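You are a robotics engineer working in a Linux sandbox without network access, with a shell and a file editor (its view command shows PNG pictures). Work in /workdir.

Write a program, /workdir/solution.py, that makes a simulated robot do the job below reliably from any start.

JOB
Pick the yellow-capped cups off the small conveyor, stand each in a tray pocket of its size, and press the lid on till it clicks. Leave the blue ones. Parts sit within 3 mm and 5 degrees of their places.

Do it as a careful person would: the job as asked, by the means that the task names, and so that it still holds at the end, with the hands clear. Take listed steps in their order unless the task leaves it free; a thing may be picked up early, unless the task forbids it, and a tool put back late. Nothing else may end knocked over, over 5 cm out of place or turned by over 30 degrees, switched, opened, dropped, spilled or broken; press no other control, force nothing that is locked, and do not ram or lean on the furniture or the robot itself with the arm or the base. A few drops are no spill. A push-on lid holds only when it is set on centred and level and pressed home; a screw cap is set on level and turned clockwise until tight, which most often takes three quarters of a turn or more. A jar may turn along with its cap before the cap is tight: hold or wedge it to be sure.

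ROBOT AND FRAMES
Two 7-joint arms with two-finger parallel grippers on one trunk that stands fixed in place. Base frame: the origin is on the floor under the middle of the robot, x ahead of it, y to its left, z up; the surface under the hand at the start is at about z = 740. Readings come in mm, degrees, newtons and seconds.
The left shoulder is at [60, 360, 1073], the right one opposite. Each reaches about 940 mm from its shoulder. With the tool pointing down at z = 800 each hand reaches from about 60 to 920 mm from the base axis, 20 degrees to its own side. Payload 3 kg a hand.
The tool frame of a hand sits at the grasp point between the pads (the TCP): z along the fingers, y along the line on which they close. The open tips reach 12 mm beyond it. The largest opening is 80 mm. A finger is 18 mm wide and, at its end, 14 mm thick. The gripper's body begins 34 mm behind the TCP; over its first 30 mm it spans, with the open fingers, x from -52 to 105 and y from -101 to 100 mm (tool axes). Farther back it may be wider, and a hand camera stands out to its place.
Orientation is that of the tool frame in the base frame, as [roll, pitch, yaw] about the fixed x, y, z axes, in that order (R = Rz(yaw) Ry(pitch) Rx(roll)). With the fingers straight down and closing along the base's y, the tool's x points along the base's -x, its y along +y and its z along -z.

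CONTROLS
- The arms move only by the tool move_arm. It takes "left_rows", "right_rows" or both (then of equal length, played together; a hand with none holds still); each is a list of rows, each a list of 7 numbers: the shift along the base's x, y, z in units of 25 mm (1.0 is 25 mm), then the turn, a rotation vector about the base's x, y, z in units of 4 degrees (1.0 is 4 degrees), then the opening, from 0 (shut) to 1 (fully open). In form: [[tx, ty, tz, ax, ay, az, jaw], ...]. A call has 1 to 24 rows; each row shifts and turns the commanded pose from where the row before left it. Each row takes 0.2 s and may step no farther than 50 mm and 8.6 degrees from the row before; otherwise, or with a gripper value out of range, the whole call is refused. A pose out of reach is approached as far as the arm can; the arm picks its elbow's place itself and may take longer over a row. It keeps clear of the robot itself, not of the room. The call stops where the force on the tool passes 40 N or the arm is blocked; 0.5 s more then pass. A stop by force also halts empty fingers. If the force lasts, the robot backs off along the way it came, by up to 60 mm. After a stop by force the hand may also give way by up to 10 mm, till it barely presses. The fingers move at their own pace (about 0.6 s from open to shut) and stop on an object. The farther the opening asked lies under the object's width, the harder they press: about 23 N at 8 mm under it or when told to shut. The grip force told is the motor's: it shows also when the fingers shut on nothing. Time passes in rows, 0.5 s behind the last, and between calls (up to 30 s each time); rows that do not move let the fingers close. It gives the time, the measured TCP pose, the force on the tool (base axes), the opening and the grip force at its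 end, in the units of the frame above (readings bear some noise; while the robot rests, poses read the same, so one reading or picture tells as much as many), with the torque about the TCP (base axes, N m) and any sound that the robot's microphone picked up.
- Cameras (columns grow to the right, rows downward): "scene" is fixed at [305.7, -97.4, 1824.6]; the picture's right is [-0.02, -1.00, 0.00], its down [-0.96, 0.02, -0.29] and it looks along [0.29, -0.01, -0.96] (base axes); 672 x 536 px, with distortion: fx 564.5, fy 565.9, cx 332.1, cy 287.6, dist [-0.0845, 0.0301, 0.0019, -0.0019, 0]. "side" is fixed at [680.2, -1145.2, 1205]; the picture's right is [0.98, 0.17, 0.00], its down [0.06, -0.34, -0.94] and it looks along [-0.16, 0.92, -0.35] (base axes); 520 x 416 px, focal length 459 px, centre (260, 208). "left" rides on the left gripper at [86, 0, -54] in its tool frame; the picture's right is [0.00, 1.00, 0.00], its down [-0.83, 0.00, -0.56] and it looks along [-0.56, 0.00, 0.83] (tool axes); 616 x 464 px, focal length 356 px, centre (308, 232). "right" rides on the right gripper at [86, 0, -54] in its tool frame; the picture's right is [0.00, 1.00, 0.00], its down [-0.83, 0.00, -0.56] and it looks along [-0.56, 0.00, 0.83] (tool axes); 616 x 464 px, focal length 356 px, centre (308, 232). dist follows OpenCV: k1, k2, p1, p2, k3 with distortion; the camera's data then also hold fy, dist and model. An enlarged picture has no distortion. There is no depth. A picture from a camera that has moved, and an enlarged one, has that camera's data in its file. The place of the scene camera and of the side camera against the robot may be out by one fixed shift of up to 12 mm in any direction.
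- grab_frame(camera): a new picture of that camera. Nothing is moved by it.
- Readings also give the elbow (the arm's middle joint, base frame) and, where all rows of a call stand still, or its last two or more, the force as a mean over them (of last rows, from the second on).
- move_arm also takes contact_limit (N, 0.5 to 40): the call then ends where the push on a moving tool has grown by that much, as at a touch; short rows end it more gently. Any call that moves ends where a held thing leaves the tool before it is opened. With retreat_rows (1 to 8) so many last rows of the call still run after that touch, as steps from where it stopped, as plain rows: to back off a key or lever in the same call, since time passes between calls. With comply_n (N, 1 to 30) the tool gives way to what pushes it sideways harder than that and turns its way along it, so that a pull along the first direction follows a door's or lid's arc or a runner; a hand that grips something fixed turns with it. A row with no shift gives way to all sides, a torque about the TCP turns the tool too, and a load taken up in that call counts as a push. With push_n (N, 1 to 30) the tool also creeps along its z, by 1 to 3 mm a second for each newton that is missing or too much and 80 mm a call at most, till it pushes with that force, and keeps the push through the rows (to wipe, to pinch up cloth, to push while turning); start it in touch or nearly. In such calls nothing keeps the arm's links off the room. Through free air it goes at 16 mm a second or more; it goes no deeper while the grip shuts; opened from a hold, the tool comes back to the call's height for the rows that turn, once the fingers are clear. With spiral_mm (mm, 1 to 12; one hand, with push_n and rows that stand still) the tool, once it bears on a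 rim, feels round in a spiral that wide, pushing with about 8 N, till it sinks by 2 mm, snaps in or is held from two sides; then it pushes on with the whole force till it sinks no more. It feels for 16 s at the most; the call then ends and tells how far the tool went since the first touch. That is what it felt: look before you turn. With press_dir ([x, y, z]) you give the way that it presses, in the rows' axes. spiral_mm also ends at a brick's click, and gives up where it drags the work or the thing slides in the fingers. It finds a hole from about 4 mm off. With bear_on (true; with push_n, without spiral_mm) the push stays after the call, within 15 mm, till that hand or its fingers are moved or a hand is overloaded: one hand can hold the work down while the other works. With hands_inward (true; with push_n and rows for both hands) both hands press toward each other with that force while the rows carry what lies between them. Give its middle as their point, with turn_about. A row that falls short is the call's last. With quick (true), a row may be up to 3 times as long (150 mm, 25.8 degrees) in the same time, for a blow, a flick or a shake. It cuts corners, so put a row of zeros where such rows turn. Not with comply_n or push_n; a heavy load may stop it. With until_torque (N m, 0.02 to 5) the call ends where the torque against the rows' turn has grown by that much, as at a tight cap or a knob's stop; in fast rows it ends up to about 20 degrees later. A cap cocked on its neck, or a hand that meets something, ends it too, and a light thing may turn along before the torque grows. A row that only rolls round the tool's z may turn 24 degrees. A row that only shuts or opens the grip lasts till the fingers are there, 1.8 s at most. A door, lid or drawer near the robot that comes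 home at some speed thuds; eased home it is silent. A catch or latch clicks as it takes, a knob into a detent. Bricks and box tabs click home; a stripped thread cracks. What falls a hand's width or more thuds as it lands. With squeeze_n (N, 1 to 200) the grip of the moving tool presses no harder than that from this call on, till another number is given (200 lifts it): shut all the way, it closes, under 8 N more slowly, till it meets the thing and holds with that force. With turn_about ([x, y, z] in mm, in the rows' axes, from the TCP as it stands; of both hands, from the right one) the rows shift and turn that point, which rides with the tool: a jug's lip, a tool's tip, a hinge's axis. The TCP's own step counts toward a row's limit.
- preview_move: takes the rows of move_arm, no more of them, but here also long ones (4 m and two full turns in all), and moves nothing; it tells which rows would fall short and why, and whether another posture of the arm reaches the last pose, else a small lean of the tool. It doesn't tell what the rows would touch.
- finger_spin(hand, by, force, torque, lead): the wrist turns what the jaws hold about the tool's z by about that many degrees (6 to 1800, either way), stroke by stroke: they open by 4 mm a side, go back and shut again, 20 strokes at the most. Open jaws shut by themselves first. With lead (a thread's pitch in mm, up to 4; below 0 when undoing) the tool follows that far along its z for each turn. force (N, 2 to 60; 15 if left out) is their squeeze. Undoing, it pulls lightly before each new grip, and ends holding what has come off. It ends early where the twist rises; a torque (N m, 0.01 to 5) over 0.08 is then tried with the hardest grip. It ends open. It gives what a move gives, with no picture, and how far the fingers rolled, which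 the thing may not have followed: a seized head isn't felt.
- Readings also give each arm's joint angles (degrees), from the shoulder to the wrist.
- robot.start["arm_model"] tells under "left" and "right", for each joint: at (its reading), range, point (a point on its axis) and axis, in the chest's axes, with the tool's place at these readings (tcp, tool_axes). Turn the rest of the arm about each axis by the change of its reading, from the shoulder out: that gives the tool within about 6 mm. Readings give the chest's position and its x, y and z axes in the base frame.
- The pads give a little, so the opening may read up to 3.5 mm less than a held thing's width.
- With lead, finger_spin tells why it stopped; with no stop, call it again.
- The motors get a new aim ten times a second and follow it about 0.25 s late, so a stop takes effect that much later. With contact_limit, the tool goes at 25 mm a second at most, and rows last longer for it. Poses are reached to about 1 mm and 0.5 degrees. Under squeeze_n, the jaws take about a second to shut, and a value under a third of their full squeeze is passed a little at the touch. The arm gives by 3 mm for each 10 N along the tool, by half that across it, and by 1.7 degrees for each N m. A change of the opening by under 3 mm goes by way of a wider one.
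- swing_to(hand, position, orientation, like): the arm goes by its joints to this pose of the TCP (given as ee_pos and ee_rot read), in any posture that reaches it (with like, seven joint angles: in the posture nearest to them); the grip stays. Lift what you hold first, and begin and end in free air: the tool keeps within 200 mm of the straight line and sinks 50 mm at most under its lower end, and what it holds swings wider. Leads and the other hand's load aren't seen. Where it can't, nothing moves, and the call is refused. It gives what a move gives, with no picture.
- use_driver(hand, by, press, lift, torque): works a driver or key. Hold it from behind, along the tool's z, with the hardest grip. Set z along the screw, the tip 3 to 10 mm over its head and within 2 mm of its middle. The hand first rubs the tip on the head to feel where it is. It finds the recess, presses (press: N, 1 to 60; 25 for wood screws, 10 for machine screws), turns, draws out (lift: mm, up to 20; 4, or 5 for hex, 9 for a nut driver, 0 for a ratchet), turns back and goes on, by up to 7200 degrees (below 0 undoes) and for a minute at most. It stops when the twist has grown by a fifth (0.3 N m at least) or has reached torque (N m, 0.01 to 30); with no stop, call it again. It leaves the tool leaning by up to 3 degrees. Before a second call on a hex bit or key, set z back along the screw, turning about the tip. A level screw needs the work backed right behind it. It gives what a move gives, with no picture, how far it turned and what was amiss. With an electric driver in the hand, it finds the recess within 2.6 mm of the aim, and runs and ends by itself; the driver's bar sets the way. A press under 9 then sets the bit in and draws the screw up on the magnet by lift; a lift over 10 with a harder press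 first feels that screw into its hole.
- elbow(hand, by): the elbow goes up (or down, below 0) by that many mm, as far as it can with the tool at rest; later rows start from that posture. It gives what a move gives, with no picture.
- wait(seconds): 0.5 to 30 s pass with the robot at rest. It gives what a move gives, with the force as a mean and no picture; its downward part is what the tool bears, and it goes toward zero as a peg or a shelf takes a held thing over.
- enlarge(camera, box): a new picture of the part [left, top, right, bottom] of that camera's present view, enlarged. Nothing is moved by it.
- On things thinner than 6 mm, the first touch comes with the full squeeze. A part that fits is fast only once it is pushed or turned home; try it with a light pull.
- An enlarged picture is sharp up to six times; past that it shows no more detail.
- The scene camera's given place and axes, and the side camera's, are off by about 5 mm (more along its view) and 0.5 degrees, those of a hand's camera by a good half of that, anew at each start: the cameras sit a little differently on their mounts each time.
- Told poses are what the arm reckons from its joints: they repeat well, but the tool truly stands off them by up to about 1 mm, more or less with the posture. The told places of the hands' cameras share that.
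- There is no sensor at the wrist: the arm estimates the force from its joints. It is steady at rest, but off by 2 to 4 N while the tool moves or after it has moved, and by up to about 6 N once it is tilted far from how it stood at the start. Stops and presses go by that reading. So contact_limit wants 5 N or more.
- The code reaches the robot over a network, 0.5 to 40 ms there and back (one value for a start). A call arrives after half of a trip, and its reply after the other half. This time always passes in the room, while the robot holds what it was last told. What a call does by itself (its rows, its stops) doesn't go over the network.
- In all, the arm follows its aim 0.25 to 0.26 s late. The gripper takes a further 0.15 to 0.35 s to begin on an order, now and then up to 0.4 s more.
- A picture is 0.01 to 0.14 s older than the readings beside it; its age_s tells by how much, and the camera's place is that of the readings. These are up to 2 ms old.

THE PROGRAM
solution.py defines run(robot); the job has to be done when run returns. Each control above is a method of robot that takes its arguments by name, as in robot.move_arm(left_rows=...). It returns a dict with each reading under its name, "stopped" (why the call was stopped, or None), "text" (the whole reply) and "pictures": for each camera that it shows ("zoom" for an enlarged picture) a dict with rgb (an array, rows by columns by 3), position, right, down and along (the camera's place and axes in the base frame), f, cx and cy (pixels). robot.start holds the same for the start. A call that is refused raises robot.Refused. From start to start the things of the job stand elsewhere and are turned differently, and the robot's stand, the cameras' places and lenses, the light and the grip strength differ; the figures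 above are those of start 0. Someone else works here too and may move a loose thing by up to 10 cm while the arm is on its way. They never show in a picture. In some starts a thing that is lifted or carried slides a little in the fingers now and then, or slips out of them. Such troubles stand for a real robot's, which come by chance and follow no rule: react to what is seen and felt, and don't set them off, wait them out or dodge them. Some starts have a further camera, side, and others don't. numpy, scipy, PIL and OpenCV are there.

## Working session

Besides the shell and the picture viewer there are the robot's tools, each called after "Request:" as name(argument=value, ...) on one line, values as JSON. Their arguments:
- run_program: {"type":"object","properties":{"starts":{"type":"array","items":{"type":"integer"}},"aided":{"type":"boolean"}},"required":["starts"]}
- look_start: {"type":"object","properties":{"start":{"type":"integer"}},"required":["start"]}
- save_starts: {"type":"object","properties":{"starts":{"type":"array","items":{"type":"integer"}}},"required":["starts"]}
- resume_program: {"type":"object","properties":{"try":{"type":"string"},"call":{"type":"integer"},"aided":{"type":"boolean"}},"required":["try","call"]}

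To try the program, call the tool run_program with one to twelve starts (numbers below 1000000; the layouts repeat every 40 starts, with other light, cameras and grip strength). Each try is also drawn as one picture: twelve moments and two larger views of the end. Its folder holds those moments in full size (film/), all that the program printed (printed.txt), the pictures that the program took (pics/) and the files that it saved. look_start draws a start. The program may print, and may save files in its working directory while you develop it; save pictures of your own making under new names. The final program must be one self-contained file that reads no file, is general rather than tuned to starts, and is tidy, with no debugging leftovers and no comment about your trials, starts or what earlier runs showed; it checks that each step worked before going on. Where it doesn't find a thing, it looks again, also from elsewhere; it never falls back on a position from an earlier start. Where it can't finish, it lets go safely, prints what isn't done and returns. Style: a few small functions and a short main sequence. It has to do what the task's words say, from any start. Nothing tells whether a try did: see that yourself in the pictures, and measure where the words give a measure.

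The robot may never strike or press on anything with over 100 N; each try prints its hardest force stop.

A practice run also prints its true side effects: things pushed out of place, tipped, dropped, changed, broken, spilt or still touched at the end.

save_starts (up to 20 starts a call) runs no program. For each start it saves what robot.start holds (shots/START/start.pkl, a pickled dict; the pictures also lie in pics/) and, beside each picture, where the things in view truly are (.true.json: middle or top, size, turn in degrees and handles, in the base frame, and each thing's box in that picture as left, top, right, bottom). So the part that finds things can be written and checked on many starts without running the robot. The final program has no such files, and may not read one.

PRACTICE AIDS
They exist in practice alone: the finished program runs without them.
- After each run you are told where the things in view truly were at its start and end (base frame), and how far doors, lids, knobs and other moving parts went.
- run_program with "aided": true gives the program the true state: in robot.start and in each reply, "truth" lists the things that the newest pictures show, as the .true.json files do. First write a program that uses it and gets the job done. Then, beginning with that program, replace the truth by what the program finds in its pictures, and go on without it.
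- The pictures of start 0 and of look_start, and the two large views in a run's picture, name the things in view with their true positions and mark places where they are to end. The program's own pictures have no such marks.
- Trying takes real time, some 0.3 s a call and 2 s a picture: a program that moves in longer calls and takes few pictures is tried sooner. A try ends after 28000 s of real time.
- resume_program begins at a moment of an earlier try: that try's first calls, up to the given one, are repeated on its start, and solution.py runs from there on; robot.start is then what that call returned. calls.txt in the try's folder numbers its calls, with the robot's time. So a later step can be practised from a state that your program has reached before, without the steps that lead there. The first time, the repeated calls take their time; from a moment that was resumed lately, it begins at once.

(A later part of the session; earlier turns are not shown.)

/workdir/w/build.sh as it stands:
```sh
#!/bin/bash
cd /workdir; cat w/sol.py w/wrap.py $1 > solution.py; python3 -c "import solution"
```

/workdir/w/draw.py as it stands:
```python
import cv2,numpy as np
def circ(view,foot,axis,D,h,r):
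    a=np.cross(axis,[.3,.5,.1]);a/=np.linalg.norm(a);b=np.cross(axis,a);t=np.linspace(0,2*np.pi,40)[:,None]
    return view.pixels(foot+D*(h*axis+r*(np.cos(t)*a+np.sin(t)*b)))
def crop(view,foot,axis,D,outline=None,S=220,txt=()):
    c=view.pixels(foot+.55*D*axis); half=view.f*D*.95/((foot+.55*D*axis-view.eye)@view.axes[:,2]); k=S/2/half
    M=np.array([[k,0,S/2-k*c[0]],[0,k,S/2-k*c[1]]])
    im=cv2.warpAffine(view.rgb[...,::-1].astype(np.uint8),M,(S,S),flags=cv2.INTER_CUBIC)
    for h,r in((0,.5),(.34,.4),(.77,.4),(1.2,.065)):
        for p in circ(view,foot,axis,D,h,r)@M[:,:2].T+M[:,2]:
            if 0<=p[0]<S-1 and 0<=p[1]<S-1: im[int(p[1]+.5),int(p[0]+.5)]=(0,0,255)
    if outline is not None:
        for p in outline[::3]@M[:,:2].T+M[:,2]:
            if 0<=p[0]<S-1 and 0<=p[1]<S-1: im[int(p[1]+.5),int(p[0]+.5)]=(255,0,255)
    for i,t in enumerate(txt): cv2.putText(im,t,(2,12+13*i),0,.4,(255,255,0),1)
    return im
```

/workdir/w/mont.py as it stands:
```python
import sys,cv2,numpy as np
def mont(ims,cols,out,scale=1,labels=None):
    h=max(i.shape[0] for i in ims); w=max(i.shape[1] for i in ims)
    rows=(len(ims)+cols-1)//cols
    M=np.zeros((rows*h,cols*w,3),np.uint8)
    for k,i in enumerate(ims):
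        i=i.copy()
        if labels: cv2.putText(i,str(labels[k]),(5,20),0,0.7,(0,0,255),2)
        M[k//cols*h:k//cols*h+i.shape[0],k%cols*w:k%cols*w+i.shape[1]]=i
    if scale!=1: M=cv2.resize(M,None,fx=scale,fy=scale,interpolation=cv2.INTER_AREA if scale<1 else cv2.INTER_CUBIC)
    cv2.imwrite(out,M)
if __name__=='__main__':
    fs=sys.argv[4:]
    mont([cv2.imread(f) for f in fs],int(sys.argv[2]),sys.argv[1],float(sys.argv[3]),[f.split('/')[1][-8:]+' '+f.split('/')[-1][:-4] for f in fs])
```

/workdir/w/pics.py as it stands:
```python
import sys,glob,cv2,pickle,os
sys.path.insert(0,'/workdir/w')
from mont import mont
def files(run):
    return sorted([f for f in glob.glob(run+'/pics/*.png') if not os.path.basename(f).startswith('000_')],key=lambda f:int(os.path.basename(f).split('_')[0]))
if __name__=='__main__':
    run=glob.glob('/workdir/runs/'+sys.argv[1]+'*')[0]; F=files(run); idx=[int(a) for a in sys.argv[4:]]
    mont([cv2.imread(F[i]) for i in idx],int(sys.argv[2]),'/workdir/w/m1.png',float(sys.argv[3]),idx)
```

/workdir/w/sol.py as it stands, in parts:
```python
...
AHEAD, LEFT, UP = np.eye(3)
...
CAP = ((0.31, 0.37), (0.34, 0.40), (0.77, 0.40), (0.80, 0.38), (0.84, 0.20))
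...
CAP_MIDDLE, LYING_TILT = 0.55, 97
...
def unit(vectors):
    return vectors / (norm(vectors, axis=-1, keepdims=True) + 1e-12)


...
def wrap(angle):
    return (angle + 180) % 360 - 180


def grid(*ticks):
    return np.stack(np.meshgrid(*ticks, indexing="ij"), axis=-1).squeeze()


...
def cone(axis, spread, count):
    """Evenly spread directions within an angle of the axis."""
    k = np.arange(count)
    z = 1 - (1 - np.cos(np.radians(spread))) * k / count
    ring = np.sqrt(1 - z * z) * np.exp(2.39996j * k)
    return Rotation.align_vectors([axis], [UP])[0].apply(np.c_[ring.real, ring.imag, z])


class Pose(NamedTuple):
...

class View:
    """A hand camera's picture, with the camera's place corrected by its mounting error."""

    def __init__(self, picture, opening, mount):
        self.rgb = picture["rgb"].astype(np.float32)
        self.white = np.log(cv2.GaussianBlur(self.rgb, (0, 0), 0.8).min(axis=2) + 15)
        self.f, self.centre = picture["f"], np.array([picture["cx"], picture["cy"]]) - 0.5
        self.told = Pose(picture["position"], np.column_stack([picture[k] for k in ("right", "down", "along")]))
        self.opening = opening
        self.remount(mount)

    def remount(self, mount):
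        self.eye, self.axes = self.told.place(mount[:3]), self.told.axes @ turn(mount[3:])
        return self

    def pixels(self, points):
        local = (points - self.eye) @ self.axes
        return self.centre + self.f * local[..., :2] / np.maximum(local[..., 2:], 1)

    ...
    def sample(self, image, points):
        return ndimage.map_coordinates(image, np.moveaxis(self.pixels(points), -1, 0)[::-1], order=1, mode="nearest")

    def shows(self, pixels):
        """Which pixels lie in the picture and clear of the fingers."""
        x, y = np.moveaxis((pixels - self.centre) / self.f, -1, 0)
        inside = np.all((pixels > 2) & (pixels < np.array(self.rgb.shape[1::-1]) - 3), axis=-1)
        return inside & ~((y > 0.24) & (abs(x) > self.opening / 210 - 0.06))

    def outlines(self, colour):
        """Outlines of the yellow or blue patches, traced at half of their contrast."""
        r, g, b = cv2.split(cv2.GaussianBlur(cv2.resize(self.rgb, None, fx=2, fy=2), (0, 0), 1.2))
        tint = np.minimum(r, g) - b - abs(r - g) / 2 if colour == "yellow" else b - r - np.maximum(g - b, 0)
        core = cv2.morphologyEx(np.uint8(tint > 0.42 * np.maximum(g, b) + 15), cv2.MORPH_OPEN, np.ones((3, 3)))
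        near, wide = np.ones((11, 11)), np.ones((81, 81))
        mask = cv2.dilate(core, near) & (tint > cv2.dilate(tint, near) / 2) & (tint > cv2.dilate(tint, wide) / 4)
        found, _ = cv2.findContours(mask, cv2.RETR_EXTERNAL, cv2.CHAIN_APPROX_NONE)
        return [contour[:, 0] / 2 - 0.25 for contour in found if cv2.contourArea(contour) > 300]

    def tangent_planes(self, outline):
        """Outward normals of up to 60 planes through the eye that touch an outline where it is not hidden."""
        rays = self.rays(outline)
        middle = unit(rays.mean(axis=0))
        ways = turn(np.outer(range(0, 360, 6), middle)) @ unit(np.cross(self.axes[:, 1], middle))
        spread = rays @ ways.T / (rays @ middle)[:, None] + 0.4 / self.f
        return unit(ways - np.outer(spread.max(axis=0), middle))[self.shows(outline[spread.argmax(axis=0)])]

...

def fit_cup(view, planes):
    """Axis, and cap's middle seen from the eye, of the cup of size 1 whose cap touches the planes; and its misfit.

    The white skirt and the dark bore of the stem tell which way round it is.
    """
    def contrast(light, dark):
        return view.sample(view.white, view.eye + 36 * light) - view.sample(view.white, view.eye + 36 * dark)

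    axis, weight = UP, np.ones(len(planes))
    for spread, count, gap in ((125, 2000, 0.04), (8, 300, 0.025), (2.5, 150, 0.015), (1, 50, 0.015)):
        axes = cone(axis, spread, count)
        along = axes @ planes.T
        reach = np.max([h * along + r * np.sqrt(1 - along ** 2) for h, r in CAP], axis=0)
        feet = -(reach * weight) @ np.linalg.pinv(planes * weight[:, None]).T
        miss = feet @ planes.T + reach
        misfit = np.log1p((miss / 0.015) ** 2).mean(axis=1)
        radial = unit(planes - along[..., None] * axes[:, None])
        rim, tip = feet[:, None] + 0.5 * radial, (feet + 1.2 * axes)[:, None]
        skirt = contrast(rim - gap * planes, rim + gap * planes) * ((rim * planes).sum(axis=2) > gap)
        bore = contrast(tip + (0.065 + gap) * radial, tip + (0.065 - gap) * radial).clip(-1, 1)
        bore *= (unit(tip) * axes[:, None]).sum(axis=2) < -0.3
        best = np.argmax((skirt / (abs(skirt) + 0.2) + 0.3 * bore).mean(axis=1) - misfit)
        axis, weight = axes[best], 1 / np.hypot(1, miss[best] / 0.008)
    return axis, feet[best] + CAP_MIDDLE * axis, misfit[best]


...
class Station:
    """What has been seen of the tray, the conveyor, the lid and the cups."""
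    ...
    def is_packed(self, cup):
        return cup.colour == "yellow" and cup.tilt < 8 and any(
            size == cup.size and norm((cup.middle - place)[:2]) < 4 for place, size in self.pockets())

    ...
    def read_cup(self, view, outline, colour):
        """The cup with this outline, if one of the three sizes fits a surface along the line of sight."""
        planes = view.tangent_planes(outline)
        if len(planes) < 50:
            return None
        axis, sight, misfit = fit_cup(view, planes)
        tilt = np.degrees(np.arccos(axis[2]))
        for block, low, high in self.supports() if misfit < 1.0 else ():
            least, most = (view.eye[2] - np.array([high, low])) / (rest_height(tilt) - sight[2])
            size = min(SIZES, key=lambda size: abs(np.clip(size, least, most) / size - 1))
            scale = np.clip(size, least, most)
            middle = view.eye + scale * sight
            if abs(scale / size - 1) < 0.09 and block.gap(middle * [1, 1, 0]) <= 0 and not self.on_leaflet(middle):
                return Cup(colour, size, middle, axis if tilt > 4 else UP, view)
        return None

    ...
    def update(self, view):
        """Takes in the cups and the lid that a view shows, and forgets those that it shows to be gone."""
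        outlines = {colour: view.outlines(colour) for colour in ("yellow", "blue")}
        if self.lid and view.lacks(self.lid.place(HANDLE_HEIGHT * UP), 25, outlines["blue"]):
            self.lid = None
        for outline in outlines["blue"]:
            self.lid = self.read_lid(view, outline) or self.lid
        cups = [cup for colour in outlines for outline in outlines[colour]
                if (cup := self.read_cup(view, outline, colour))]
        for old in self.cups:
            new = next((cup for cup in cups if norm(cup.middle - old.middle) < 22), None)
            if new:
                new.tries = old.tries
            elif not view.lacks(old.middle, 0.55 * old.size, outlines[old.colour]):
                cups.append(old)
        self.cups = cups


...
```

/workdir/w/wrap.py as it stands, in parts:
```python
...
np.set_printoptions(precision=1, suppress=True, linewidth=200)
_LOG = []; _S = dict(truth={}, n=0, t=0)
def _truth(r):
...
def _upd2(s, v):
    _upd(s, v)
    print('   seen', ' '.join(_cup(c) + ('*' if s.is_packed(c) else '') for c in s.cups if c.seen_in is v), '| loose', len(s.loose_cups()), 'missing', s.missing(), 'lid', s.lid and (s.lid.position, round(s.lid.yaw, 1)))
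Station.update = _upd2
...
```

View /workdir/w/m1.png

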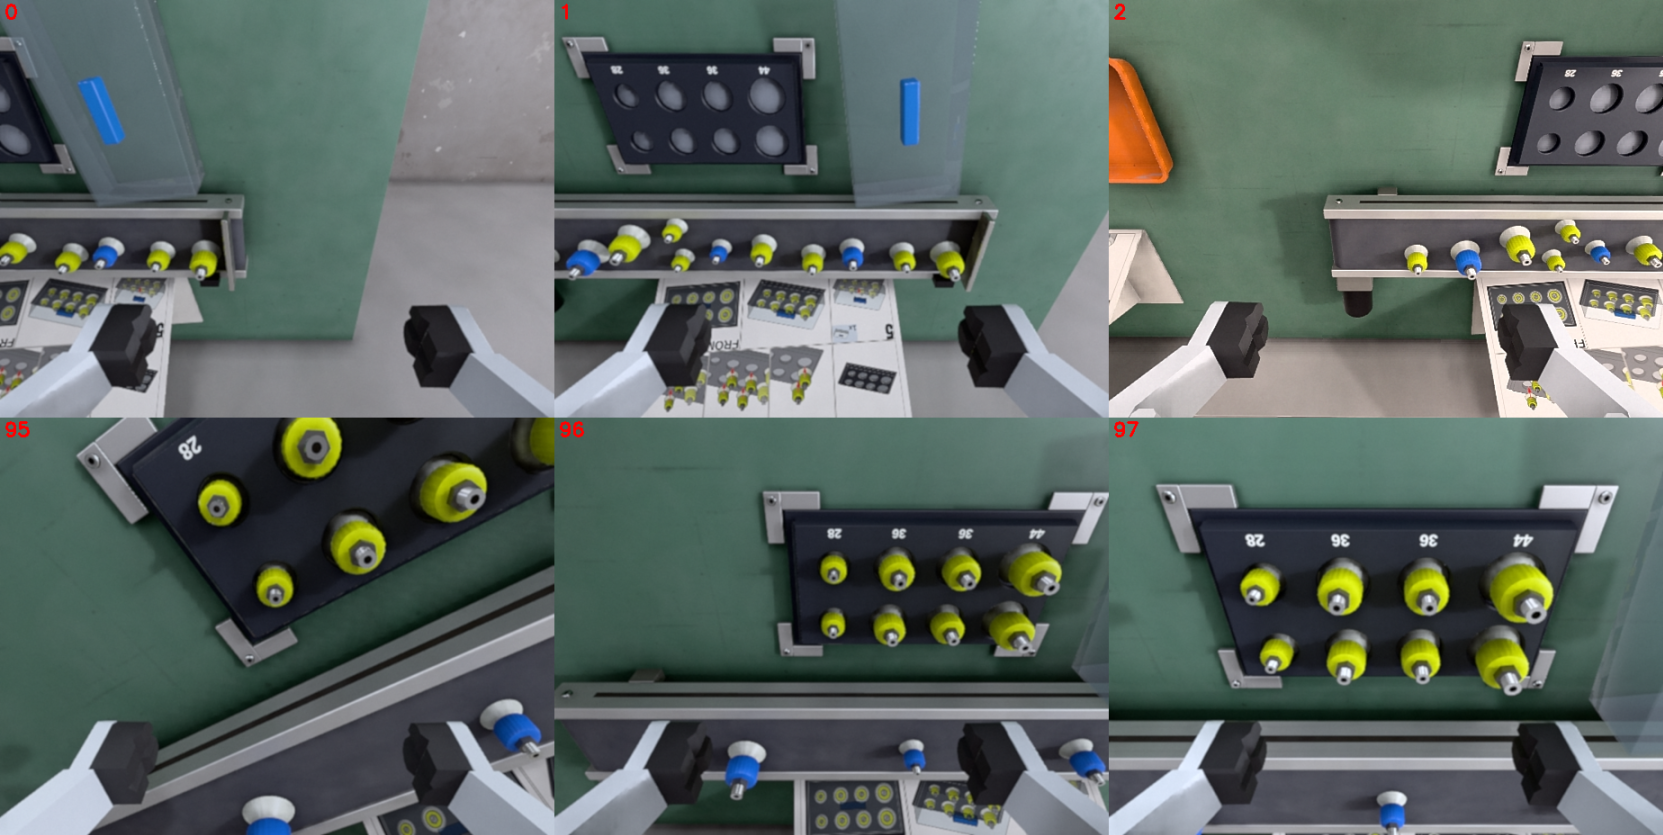

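```bash
cd /workdir; cat > w/data.py <<'E'
import sys,glob,pickle,cv2,numpy as np
sys.path.insert(0,'/workdir/w')
import sol
from sol import *
from pics import files
from mont import mont
from draw import crop
np.set_printoptions(precision=2,suppress=True,linewidth=200)
def rundir(r): return glob.glob('/workdir/runs/%03d_*'%int(r))[0]
def load(r):
    d=rundir(r); L=pickle.load(open(d+'/log.pkl','rb')); L['files']=files(d)[-len(L['log']):]; return L
def view(L,i):
    l=L['log'][i]; A=l['told'][1]
    pic=dict(rgb=cv2.imread(L['files'][i])[...,::-1],f=l['f'],cx=l['centre'][0]+.5,cy=l['centre'][1]+.5,position=l['told'][0],right=A[:,0],down=A[:,1],along=A[:,2])
    return View(pic,l['opening'],L['mounts'][l['arm']])
def station(L):
    s=Station(); s.tray=Pose(*L['tray']); s.conveyor=Pose(*L['conveyor']); return s
def samples(runs,skip=1):
    for r in runs:
        L=load(r)
        for i,l in list(enumerate(L['log']))[::skip]:
            if l['opening']<38 or not l['truth']: continue
            v=view(L,i)
            for col in('yellow','blue'):
                for o in v.outlines(col):
                    T=[t for t in l['truth'] if col+'-capped' in t['name'] and norm(v.pixels(np.array(t['centre']))-o.mean(0))<.25*np.ptp(o,axis=0).max()]
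                    if len(T)==1: yield r,i,l['tag'],v,col,o,T[0]
E
cat > w/ev.py <<'E'
from data import *
import time
rows=[];ims=[]
t0=time.time()
for r,i,tag,v,col,o,t in samples(sys.argv[2:],int(sys.argv[1])):
    P=v.tangent_planes(o)
    if len(P)<50: continue
    a,s,m=fit_cup(v,P,col); D=t['size'][0] if t['tilt']<40 else {'l':44,'m':36,'s':28}[t['name'][0]]
    D={'l':44,'m':36,'s':28}[t['name'][0]]
    tilt=np.degrees(np.arccos(a[2])); c=np.array(t['centre']); d=norm(c-v.eye)
    e=abs(tilt-t['tilt']); rows.append((d,c[2]<790 and t['tilt']<40,e,m,norm(s+.05*a)*D/d-1,len(P),v.shows(o).mean()))
    if e>12: ims.append((d,crop(v,v.eye+D*(s-.55*a),a,D,o,160,[f'{r}/{i} d{d:.0f} t{tilt:.0f}/{t["tilt"]}',f'm{m:.2f} n{len(P)}'])))
R=np.array(rows); print(len(R),round(time.time()-t0))
for full in(1,0):
  for tray in(0,1):
    for lo,hi in((0,200),(200,320),(320,900)):
        k=(R[:,1]==tray)&(R[:,0]>lo)&(R[:,0]<=hi)&((R[:,6]==1)==full)
        if k.any(): x=R[k]; print('full' if full else 'cut ','tray' if tray else 'belt',lo,'n',k.sum(),'tilt err 50/90/max',np.percentile(x[:,2],[50,90,100]).round(1),'>12:',(x[:,2]>12).sum(),'misfit',np.percentile(x[:,3],[50,90,100]),'depth%',(100*np.percentile(x[:,4],[0,5,50,95,100])).round(1))
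ims.sort(key=lambda x:x[0])
if ims: mont([i for _,i in ims[::len(ims)//50+1]],10,'/workdir/w/m1.png')
E
python3 - <<'E'
import re
s=open('/workdir/w/sol.py').read()
s=s.replace('''        self.opening = opening
        self.remount(mount)
''','''        self.opening, self.masks = opening, {colour: colour_mask(self.rgb, colour) for colour in ("yellow", "blue")}
        self.remount(mount)
''')
a=s.index('    def outlines(self'); b=s.index('        found, _ = cv2.findContours')
s=s[:a]+'    def outlines(self, colour):\n'+s[b:].replace('findContours(mask,','findContours(self.masks[colour],',1)
s=s.replace('''class View:
''','''def colour_mask(rgb, colour):
    """The yellow or blue patches of a picture, at twice its size, cut out at half of their contrast."""
    r, g, b = cv2.split(cv2.GaussianBlur(cv2.resize(rgb, None, fx=2, fy=2), (0, 0), 1.2))
    tint = np.minimum(r, g) - b - abs(r - g) / 2 if colour == "yellow" else b - r - np.maximum(g - b, 0)
    core = cv2.morphologyEx(np.uint8(tint > 0.42 * np.maximum(g, b) + 15), cv2.MORPH_OPEN, np.ones((3, 3)))
    near, wide = np.ones((11, 11)), np.ones((81, 81))
    return cv2.dilate(core, near) & (tint > cv2.dilate(tint, near) / 2) & (tint > cv2.dilate(tint, wide) / 4)


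class View:
''')
s=s.replace('def fit_cup(view, planes):','def fit_cup(view, planes, colour):').replace('fit_cup(view, planes)\n','fit_cup(view, planes, colour)\n')
s=s.replace('''    axis, weight = UP, np.ones(len(planes))
''','''    painted = cv2.resize(np.float32(view.masks[colour]), None, fx=0.5, fy=0.5)
    axis, weight = UP, np.ones(len(planes))
''')
s=s.replace('''        best = np.argmax((skirt / (abs(skirt) + 0.2) + 0.3 * bore).mean(axis=1) - misfit)''','''        nut = view.sample(painted, view.eye + 36 * ((feet + 0.9 * axes)[:, None] + 0.16 * radial)) * facing
        best = np.argmax((skirt / (abs(skirt) + 0.2) + 0.3 * bore - nut).mean(axis=1) - misfit)''')
s=s.replace('''        bore *= (unit(tip) * axes[:, None]).sum(axis=2) < -0.3
''','''        facing = (unit(tip) * axes[:, None]).sum(axis=2) < -0.3
        bore *= facing
''')
open('/workdir/w/sol.py','w').write(s)
E
cd w; python3 ev.py 2 8
```

```text
281 28
full belt 0 n 13 tilt err 50/90/max [0.7 0.9 1. ] >12: 0 misfit [0.18 0.37 0.46] depth% [1.3 1.3 1.9 2.7 2.7]
full belt 200 n 2 tilt err 50/90/max [26.8 46.6 51.5] >12: 1 misfit [0.2  0.24 0.25] depth% [-0.1  0.   1.   2.   2.1]
full belt 320 n 38 tilt err 50/90/max [ 4.7 21.5 88.3] >12: 5 misfit [0.19 0.4  0.62] depth% [-1.8 -1.6  0.2  1.9  3.1]
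full tray 0 n 3 tilt err 50/90/max [3.  3.5 3.6] >12: 0 misfit [0.06 0.15 0.17] depth% [-1.4 -1.4 -1.2  0.5  0.7]
full tray 200 n 174 tilt err 50/90/max [  2.9  83.5 125.6] >12: 31 misfit [0.29 0.42 0.8 ] depth% [-2.5 -1.2  0.5  1.6  4.4]
full tray 320 n 48 tilt err 50/90/max [  5.4 120.4 123.6] >12: 22 misfit [0.39 0.53 0.69] depth% [-2.9 -1.9  0.2  2.   4.3]
cut  belt 320 n 3 tilt err 50/90/max [ 2.1 42.2 52.3] >12: 1 misfit [0.15 0.17 0.17] depth% [-1.1 -0.9  0.9  0.9  0.9]
```

View /workdir/w/m1.png

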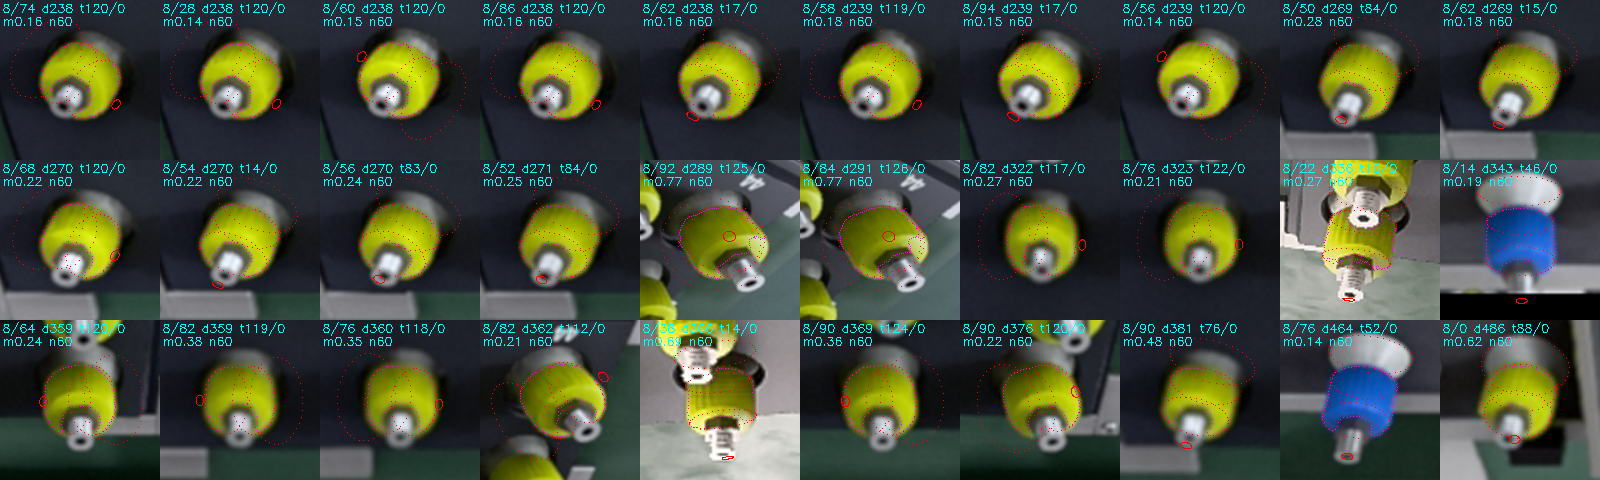

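```bash
cd /workdir; cat > w/edit.py <<'E'
import re
F='/workdir/w/sol.py'
def put(name,text):
    """Replace the top-level def/class or method `name` (Class.method) by text."""
    import ast
    s=open(F).read(); node=ast.parse(s)
    for part in name.split('.'): node=next(n for n in node.body if getattr(n,'name','')==part)
    L=s.split('\n'); a=min([node.lineno]+[d.lineno for d in node.decorator_list])-1
    L[a:node.end_lineno]=text.strip('\n').split('\n') if text.strip() else []
    open(F,'w').write(re.sub(r'\n{4,}','\n\n\n','\n'.join(L)))
def sub(a,b,n=1):
    s=open(F).read(); assert s.count(a)>=1,a
    assert n!=1 or s.count(a)==1,('many',a)
    open(F,'w').write(s.replace(a,b))
E
cd w; python3 - <<'E'
from edit import *
put('fit_cup','''
def cap_cover(rays, feet, axes):
    """For each cup of size 1 and each ray from the origin: how much of the cap the ray sees, from 0 to 1."""
    slope, toward, base = axes @ rays.T, feet @ rays.T, (feet * axes).sum(axis=1, keepdims=True)
    nearest = slope * (toward - slope * base) / (1.000001 - slope ** 2) - base

    def cover(low, high, radius):
        height = nearest.clip(low, high)
        far = (height + base) / slope
        off_axis = np.sqrt(abs(far * (far - 2 * toward) + (feet ** 2).sum(axis=1, keepdims=True) - height ** 2))
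        return np.clip(0.5 + (radius - off_axis) / 0.04, 0, 1)

    hidden = np.where(slope < 0, np.maximum(cover(0.84, 0.98, 0.225), cover(0.98, 1.2, 0.14)), cover(0, 0.04, 0.5))
    return cover(0.33, 0.79, 0.4) * (1 - hidden)


K=[4,1,.3,.3]
def fit_cup(view, outline, colour):
    """Axis, and cap's middle seen from the eye, of the cup of size 1 whose cap has this outline; and its misfit."""
    def contrast(light, dark):
        return view.sample(view.white, view.eye + 36 * light) - view.sample(view.white, view.eye + 36 * dark)

    planes, ticks = view.tangent_planes(outline), np.linspace(-0.1, 1.1, 24)
    rays = view.rays(outline.min(axis=0) + np.ptp(outline, axis=0) * grid(ticks, ticks).reshape(-1, 2))
    painted = view.sample(cv2.resize(np.float32(view.masks[colour]), None, fx=0.5, fy=0.5), view.eye + 36 * rays)
    axis, weight = UP, np.ones(len(planes))
    for spread, count, gap in ((115, 600, 0.05), (12, 120, 0.025), (3, 50, 0.015), (1, 20, 0.015)):
        axes = cone(axis, spread, count)
        along = axes @ planes.T
        reach = np.max([h * along + r * np.sqrt(1 - along ** 2) for h, r in CAP], axis=0)
        feet = -(reach * weight) @ np.linalg.pinv(planes * weight[:, None]).T
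        miss = feet @ planes.T + reach
        misfit = abs(cap_cover(rays, feet, axes) - painted).sum(axis=1) / painted.sum()
        radial = unit(planes - along[..., None] * axes[:, None])
        rim, tip = feet[:, None] + 0.5 * radial, (feet + 1.2 * axes)[:, None]
        skirt = contrast(rim - gap * planes, rim + gap * planes) * ((rim * planes).sum(axis=2) > gap)
        bore = contrast(tip + (0.065 + gap) * radial, tip + (0.065 - gap) * radial).clip(-1, 1)
        bore *= (unit(tip) * axes[:, None]).sum(axis=2) < -0.3
        best = np.argmax((K[1]*skirt / (abs(skirt) + 0.2) + K[2] * bore - K[3]*np.log1p((miss / 0.015) ** 2)).mean(axis=1) - K[0]*misfit)
        axis, weight = axes[best], 1 / np.hypot(1, miss[best] / 0.008)
    return axis, feet[best] + CAP_MIDDLE * axis, misfit[best]
''')
E
sed -i 's/fit_cup(v,P,col)/fit_cup(v,o,col)/; s/^t0=time.time()/t0=time.time()\nimport os\nif os.environ.get("K"): sol.K[:]=eval(os.environ["K"])/' ev.py; export OMP_NUM_THREADS=1 OPENBLAS_NUM_THREADS=1; K=4,1,.3,0 python3 ev.py 2 8 > a.txt & K=8,1,.3,0 python3 ev.py 2 8 > b.txt; wait; cat a.txt b.txt;  K=8,1,.3,.3 python3 ev.py 2 8
```

```text
281 21
full belt 0 n 13 tilt err 50/90/max [1.1 1.9 2.1] >12: 0 misfit [0.14 0.17 0.24] depth% [1.3 1.3 1.8 2.6 2.7]
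full belt 200 n 2 tilt err 50/90/max [4.  4.8 5. ] >12: 0 misfit [0.07 0.07 0.07] depth% [-0.3 -0.2  0.6  1.4  1.5]
full belt 320 n 38 tilt err 50/90/max [5.6 7.3 8.6] >12: 0 misfit [0.07 0.12 0.14] depth% [-2.1 -1.4 -0.1  3.   3.2]
full tray 0 n 3 tilt err 50/90/max [2.  3.2 3.5] >12: 0 misfit [0.17 0.18 0.18] depth% [-1.  -1.  -0.7  0.6  0.7]
full tray 200 n 174 tilt err 50/90/max [ 1.5  3.5 22.6] >12: 3 misfit [0.14 0.16 0.2 ] depth% [-2.5 -0.9  0.8  1.6  2.2]
full tray 320 n 48 tilt err 50/90/max [ 4.3  8.  33.4] >12: 1 misfit [0.14 0.17 0.24] depth% [-2.2 -1.5  0.   2.4  3.3]
cut  belt 320 n 3 tilt err 50/90/max [3.8 3.8 3.8] >12: 0 misfit [0.07 0.08 0.08] depth% [-1.6 -1.4  0.3  0.6  0.6]
281 21
full belt 0 n 13 tilt err 50/90/max [1.8 2.4 3. ] >12: 0 misfit [0.13 0.17 0.23] depth% [1.3 1.3 1.9 2.7 2.7]
full belt 200 n 2 tilt err 50/90/max [4.1 4.9 5.1] >12: 0 misfit [0.07 0.07 0.07] depth% [-0.3 -0.2  0.6  1.3  1.4]
full belt 320 n 38 tilt err 50/90/max [5.6 7.5 9.5] >12: 0 misfit [0.07 0.12 0.14] depth% [-2.1 -1.4 -0.1  2.9  3.4]
full tray 0 n 3 tilt err 50/90/max [1.2 2.8 3.2] >12: 0 misfit [0.17 0.17 0.18] depth% [-1.  -0.9 -0.1  0.6  0.7]
full tray 200 n 174 tilt err 50/90/max [ 2.4  4.3 21.7] >12: 5 misfit [0.13 0.15 0.2 ] depth% [-2.8 -0.8  0.9  1.7  2.2]
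full tray 320 n 48 tilt err 50/90/max [ 6.4  9.5 33.7] >12: 1 misfit [0.13 0.15 0.23] depth% [-2.2 -1.7 -0.2  2.1  3.4]
cut  belt 320 n 3 tilt err 50/90/max [3.8 4.  4. ] >12: 0 misfit [0.07 0.08 0.08] depth% [-1.6 -1.4  0.5  0.6  0.6]
281 17
full belt 0 n 13 tilt err 50/90/max [1.8 2.4 3. ] >12: 0 misfit [0.13 0.17 0.23] depth% [1.3 1.3 1.9 2.7 2.7]
full belt 200 n 2 tilt err 50/90/max [4.1 4.9 5.1] >12: 0 misfit [0.07 0.07 0.07] depth% [-0.3 -0.2  0.6  1.3  1.4]
full belt 320 n 38 tilt err 50/90/max [ 5.5  7.7 10. ] >12: 0 misfit [0.07 0.12 0.14] depth% [-2.  -1.3 -0.1  2.9  3.2]
full tray 0 n 3 tilt err 50/90/max [0.7 2.4 2.9] >12: 0 misfit [0.17 0.17 0.17] depth% [-0.7 -0.7 -0.2  0.7  0.8]
full tray 200 n 174 tilt err 50/90/max [ 2.6  4.4 21.6] >12: 5 misfit [0.13 0.15 0.2 ] depth% [-2.9 -0.8  0.9  1.7  2.2]
full tray 320 n 48 tilt err 50/90/max [ 6.9  9.5 33.4] >12: 1 misfit [0.13 0.15 0.23] depth% [-2.3 -1.7 -0.2  1.8  3.4]
cut  belt 320 n 3 tilt err 50/90/max [3.8 4.  4.1] >12: 0 misfit [0.07 0.08 0.08] depth% [-1.7 -1.5  0.4  0.6  0.6]
```

View /workdir/w/m1.png

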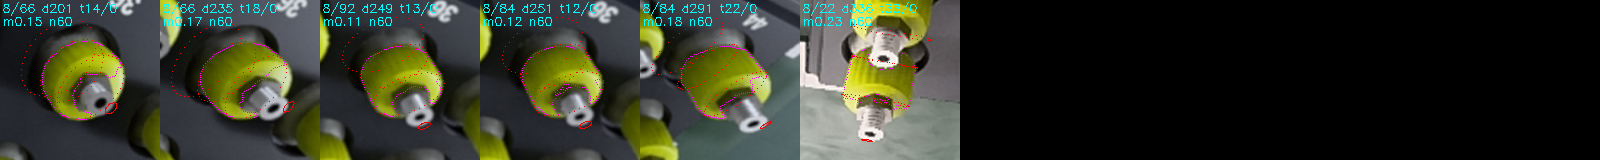

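```bash
cd /workdir/w; python3 - <<'E'
from edit import *
sub('K=[4,1,.3,.3]','K=[4,1,.3,0]')
sub('''        planes = view.tangent_planes(outline)
        if len(planes) < 50:
            return None
        axis, sight, misfit = fit_cup(view, planes, colour)
''','''        if view.shows(outline).mean() < 0.9:
            return None
        axis, sight, misfit = fit_cup(view, outline, colour)
''')
sub('if misfit < 1.0 else','if misfit < 0.3 else')
sub('''            if new:
                new.tries = old.tries
''','''            if new and self.is_packed(old) and norm(new.middle - old.middle) < 6:
                cups[cups.index(new)] = old
            elif new:
                new.tries = old.tries
''')
sub('cup.tilt < 8 and','cup.tilt < 10 and')
E
sed -i "s/'lid', s.lid and (s.lid.position, round(s.lid.yaw, 1))/f'lid {s.lid.position} {s.lid.yaw:.1f}' if s.lid else ''/" wrap.py
python3 - <<'E'
s=open('/workdir/w/wrap.py').read()
s=s.replace("_LOG = [];","import builtins as _bi\n_OUT = []\ndef print(*a): _OUT.append(' '.join(map(str, a)))\n_LOG = [];")
s+='''    open('log.txt', 'w').write('\\n'.join(_OUT) + '\\n')
    _bi.print('\\n'.join([l[:130] for l in _OUT if l.startswith(('Look', 'Not', 'Done', 'END', 'Trace'))][-7:]))
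'''
open('/workdir/w/wrap.py','w').write(s)
E
./build.sh
```

```text
(no output)
```

Request:
run_program(starts=[0,2,3,4,5,19], aided=true)

```text
start 0: the program ran to its end; ended at 441 s after 278 calls; force stops 0; side effects: none; picture: runs/009_start0/film.png
truly, at the start (base frame, mm): large yellow-capped cup middle [777.0, 129.0, 828.0], turned -73.0 degrees; large yellow-capped cup middle [779.0, -340.0, 828.0], turned -53.0 degrees; medium yellow-capped cup middle [792.0, 55.0, 823.0], turned 25.0 degrees; medium yellow-capped cup middle [785.0, -144.0, 823.0], turned 65.0 degrees; medium yellow-capped cup middle [809.0, -275.0, 823.0], turned 58.0 degrees; medium yellow-capped cup middle [851.0, -591.0, 826.0], turned 78.0 degrees; small yellow-capped cup middle [705.0, -159.0, 752.0], turned -57.0 degrees; small yellow-capped cup middle [798.0, -557.0, 819.0], turned 170.0 degrees; clear lid middle [448.0, 98.0, 783.0], turned -168.0 degrees
truly, at the end (base frame, mm): large yellow-capped cup middle [588.0, -132.0, 776.0], turned -37.0 degrees; large yellow-capped cup middle [647.0, -132.0, 776.0], turned -53.0 degrees; medium yellow-capped cup middle [587.0, -192.0, 771.0], turned -36.0 degrees; medium yellow-capped cup middle [648.0, -251.0, 771.0], turned 65.0 degrees; medium yellow-capped cup middle [588.0, -251.0, 771.0], turned 28.0 degrees; medium yellow-capped cup middle [648.0, -192.0, 771.0], turned 133.0 degrees; small yellow-capped cup middle [647.0, -307.0, 767.0], turned -100.0 degrees; small yellow-capped cup middle [588.0, -307.0, 767.0], turned 170.0 degrees; clear lid middle [614.0, -219.0, 789.0], turned -90.0 degrees
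Done.
END t 441.4 calls 278 pics 60

start 2: the program ran to its end; ended at 346 s after 211 calls; force stops 0; side effects: none; picture: runs/009_start2/film.png
truly, at the start (base frame, mm): large yellow-capped cup middle [747.0, 144.0, 828.0], turned -7.0 degrees; large yellow-capped cup middle [729.0, -240.0, 828.0], turned -53.0 degrees; medium yellow-capped cup middle [737.0, -55.0, 823.0], turned -106.0 degrees; medium yellow-capped cup middle [720.0, 10.0, 823.0], turned 149.0 degrees; medium yellow-capped cup middle [746.0, -175.0, 823.0], turned 62.0 degrees; medium yellow-capped cup middle [791.0, -472.0, 826.0], turned -149.0 degrees; small yellow-capped cup middle [787.0, 2.0, 821.0], turned -1.0 degrees; small yellow-capped cup middle [726.0, -424.0, 819.0], turned 0.0 degrees; clear lid middle [531.0, 259.0, 783.0], turned -131.0 degrees; medium blue-capped cup middle [749.0, 80.0, 823.0], turned -90.0 degrees; large blue-capped cup middle [757.0, -310.0, 828.0], turned -50.0 degrees; small blue-capped cup middle [747.0, -115.0, 819.0], turned -70.0 degrees; black pocket tray middle [565.0, -120.0, 749.0], turned -90.0 degrees
truly, at the end (base frame, mm): large yellow-capped cup middle [599.0, -34.0, 776.0], turned -7.0 degrees; large yellow-capped cup middle [539.0, -34.0, 776.0], turned -54.0 degrees; medium yellow-capped cup middle [538.0, -95.0, 771.0], turned -55.0 degrees; medium yellow-capped cup middle [599.0, -97.0, 771.0], turned 119.0 degrees; medium yellow-capped cup middle [539.0, -153.0, 771.0], turned 61.0 degrees; medium yellow-capped cup middle [598.0, -154.0, 771.0], turned -146.0 degrees; small yellow-capped cup middle [597.0, -209.0, 767.0], turned 36.0 degrees; small yellow-capped cup middle [539.0, -210.0, 767.0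], turned 0.0 degrees; clear lid middle [564.0, -122.0, 789.0], turned -90.0 degrees; scrap tray middle [570.0, -810.0, 757.0], turned -90.0 degrees
Done.
END t 346.4 calls 211 pics 41

start 3: the program ran to its end; ended at 388 s after 250 calls; force stops 0; side effects: none; picture: runs/009_start3/film.png
truly, at the start (base frame, mm): large yellow-capped cup middle [712.0, 169.0, 830.0], turned -166.0 degrees; large yellow-capped cup middle [729.0, -290.0, 828.0], turned -53.0 degrees; medium yellow-capped cup middle [724.0, 101.0, 823.0], turned -22.0 degrees; medium yellow-capped cup middle [788.0, -31.0, 826.0], turned 165.0 degrees; medium yellow-capped cup middle [759.0, -225.0, 823.0], turned 58.0 degrees; medium yellow-capped cup middle [728.0, -494.0, 823.0], turned 90.0 degrees; small yellow-capped cup middle [727.0, -77.0, 819.0], turned 128.0 degrees; small yellow-capped cup middle [700.0, -352.0, 821.0], turned -83.0 degrees; clear lid middle [425.0, 126.0, 783.0], turned -20.0 degrees; black pocket tray middle [565.0, -170.0, 749.0], turned -90.0 degrees; small blue-capped cup middle [747.0, -165.0, 819.0], turned -70.0 degrees; large blue-capped cup middle [757.0, -360.0, 828.0], turned -50.0 degrees; medium blue-capped cup middle [749.0, 30.0, 823.0], turned -90.0 degrees; cup kit leaflet middle [944.0, -172.0, 873.0], turned -94.0 degrees
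truly, at the end (base frame, mm): large yellow-capped cup middle [600.0, -82.0, 776.0], turned -170.0 degrees; large yellow-capped cup middle [540.0, -84.0, 776.0], turned -53.0 degrees; medium yellow-capped cup middle [601.0, -144.0, 771.0], turned -53.0 degrees; medium yellow-capped cup middle [540.0, -145.0, 771.0], turned -165.0 degrees; medium yellow-capped cup middle [541.0, -203.0, 771.0], turned 58.0 degrees; medium yellow-capped cup middle [600.0, -203.0, 771.0], turned 85.0 degrees; small yellow-capped cup middle [541.0, -259.0, 767.0], turned 93.0 degrees; small yellow-capped cup middle [600.0, -259.0, 767.0], turned -111.0 degrees; clear lid middle [566.0, -170.0, 789.0], turned -90.0 degrees; scrap tray middle [570.0, -860.0, 757.0], turned -90.0 degrees
Done.
END t 388.5 calls 250 pics 56

start 4: the program ran to its end; ended at 405 s after 278 calls; force stops 0; side effects: none; picture: runs/009_start4/film.png
truly, at the start (base frame, mm): large yellow-capped cup middle [755.0, 167.0, 828.0], turned -88.0 degrees; large yellow-capped cup middle [729.0, -290.0, 828.0], turned -53.0 degrees; medium yellow-capped cup middle [753.0, 105.0, 823.0], turned 24.0 degrees; medium yellow-capped cup middle [717.0, -88.0, 823.0], turned 71.0 degrees; medium yellow-capped cup middle [759.0, -225.0, 823.0], turned 58.0 degrees; medium yellow-capped cup middle [749.0, -432.0, 823.0], turned -121.0 degrees; small yellow-capped cup middle [772.0, -103.0, 819.0], turned -122.0 degrees; small yellow-capped cup middle [715.0, -538.0, 819.0], turned -95.0 degrees; clear lid middle [525.0, 121.0, 783.0], turned 178.0 degrees; black pocket tray middle [565.0, -170.0, 749.0], turned -90.0 degrees; medium blue-capped cup middle [749.0, 30.0, 823.0], turned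 -90.0 degrees; large blue-capped cup middle [757.0, -360.0, 828.0], turned -50.0 degrees; small blue-capped cup middle [747.0, -165.0, 819.0], turned -70.0 degrees
truly, at the end (base frame, mm): large yellow-capped cup middle [601.0, -84.0, 776.0], turned -82.0 degrees; large yellow-capped cup middle [540.0, -84.0, 776.0], turned -53.0 degrees; medium yellow-capped cup middle [600.0, -146.0, 771.0], turned -22.0 degrees; medium yellow-capped cup middle [540.0, -203.0, 771.0], turned 71.0 degrees; medium yellow-capped cup middle [540.0, -145.0, 771.0], turned 103.0 degrees; medium yellow-capped cup middle [599.0, -204.0, 771.0], turned -111.0 degrees; small yellow-capped cup middle [540.0, -259.0, 767.0], turned -67.0 degrees; small yellow-capped cup middle [599.0, -259.0, 767.0], turned -51.0 degrees; clear lid middle [566.0, -171.0, 789.0], turned 90.0 degrees; scrap tray middle [570.0, -860.0, 757.0], turned -90.0 degrees
Looking again: a move of the right arm was stopped: stopped in row 1 (right hand): the held thing left the tool; the commanded pos
Looking again: the grip missed.
Looking again: the cup slipped out of the fingers.
Done.
END t 405.3 calls 278 pics 55

start 5: the program ran to its end; ended at 339 s after 216 calls; force stops 0; side effects: none; picture: runs/009_start5/film.png
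truly, at the start (base frame, mm): large yellow-capped cup middle [801.0, 172.0, 828.0], turned 36.0 degrees; large yellow-capped cup middle [779.0, -240.0, 828.0], turned -53.0 degrees; medium yellow-capped cup middle [796.0, 17.0, 823.0], turned -115.0 degrees; medium yellow-capped cup middle [779.0, -49.0, 823.0], turned 66.0 degrees; medium yellow-capped cup middle [809.0, -175.0, 823.0], turned 58.0 degrees; medium yellow-capped cup middle [771.0, -438.0, 823.0], turned 101.0 degrees; small yellow-capped cup middle [751.0, -159.0, 821.0], turned 67.0 degrees; small yellow-capped cup middle [832.0, -386.0, 820.0], turned 162.0 degrees; clear lid middle [525.0, 187.0, 783.0], turned -174.0 degrees; large blue-capped cup middle [807.0, -310.0, 828.0], turned -50.0 degrees; medium blue-capped cup middle [799.0, 80.0, 823.0], turned -90.0 degrees; black pocket tray middle [615.0, -120.0, 749.0], turned -90.0 degrees; small blue-capped cup middle [797.0, -115.0, 819.0], turned -70.0 degrees
truly, at the end (base frame, mm): large yellow-capped cup middle [649.0, -31.0, 776.0], turned 37.0 degrees; large yellow-capped cup middle [590.0, -32.0, 776.0], turned -53.0 degrees; medium yellow-capped cup middle [649.0, -94.0, 771.0], turned -130.0 degrees; medium yellow-capped cup middle [589.0, -95.0, 771.0], turned 87.0 degrees; medium yellow-capped cup middle [588.0, -152.0, 771.0], turned 60.0 degrees; medium yellow-capped cup middle [648.0, -151.0, 771.0], turned 96.0 degrees; small yellow-capped cup middle [588.0, -209.0, 767.0], turned 41.0 degrees; small yellow-capped cup middle [649.0, -207.0, 767.0], turned 141.0 degrees; clear lid middle [615.0, -120.0, 789.0], turned -90.0 degrees; scrap tray middle [620.0, -810.0, 757.0], turned -90.0 degrees
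Done.
END t 339.3 calls 216 pics 43

start 19: the program ran to its end; ended at 743 s after 551 calls; force stops 0; side effects: none; picture: runs/009_start19/film.png
truly, at the start (base frame, mm): large yellow-capped cup middle [768.0, 174.0, 828.0], turned -112.0 degrees; large yellow-capped cup middle [729.0, -290.0, 828.0], turned -53.0 degrees; medium yellow-capped cup middle [724.0, 91.0, 823.0], turned -18.0 degrees; medium yellow-capped cup middle [786.0, 99.0, 825.0], turned -53.0 degrees; medium yellow-capped cup middle [759.0, -225.0, 823.0], turned 58.0 degrees; medium yellow-capped cup middle [834.0, -541.0, 823.0], turned -10.0 degrees; small yellow-capped cup middle [713.0, -88.0, 819.0], turned -163.0 degrees; small yellow-capped cup middle [761.0, -632.0, 752.0], turned -121.0 degrees; clear lid middle [473.0, 170.0, 783.0], turned 112.0 degrees; medium blue-capped cup middle [749.0, 30.0, 823.0], turned -90.0 degrees; black pocket tray middle [565.0, -170.0, 749.0], turned -90.0 degrees; small blue-capped cup middle [747.0, -165.0, 819.0], turned -70.0 degrees; large blue-capped cup middle [757.0, -360.0, 828.0], turned -50.0 degrees
truly, at the end (base frame, mm): large yellow-capped cup middle [768.0, 174.0, 828.0], turned -112.0 degrees; large yellow-capped cup middle [600.0, -82.0, 776.0], turned -26.0 degrees; medium yellow-capped cup middle [541.0, -143.0, 771.0], turned -18.0 degrees; medium yellow-capped cup middle [540.0, -201.0, 771.0], turned -64.0 degrees; medium yellow-capped cup middle [600.0, -201.0, 771.0], turned 57.0 degrees; medium yellow-capped cup middle [834.0, -541.0, 823.0], turned -10.0 degrees; small yellow-capped cup middle [600.0, -257.0, 767.0], turned -163.0 degrees; small yellow-capped cup middle [540.0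, -258.0, 767.0], turned 109.0 degrees; clear lid middle [473.0, 170.0, 783.0], turned 112.0 degrees; scrap tray middle [570.0, -860.0, 757.0], turned -90.0 degrees
Looking again: the fingers met something on the way down.
Looking again: the fingers met something on the way down.
Looking again: the fingers met something on the way down.
Looking again: the fingers met something on the way down.
Looking again: the fingers met something on the way down.
Not done: too many attempts failed.
END t 742.5 calls 551 pics 108
```

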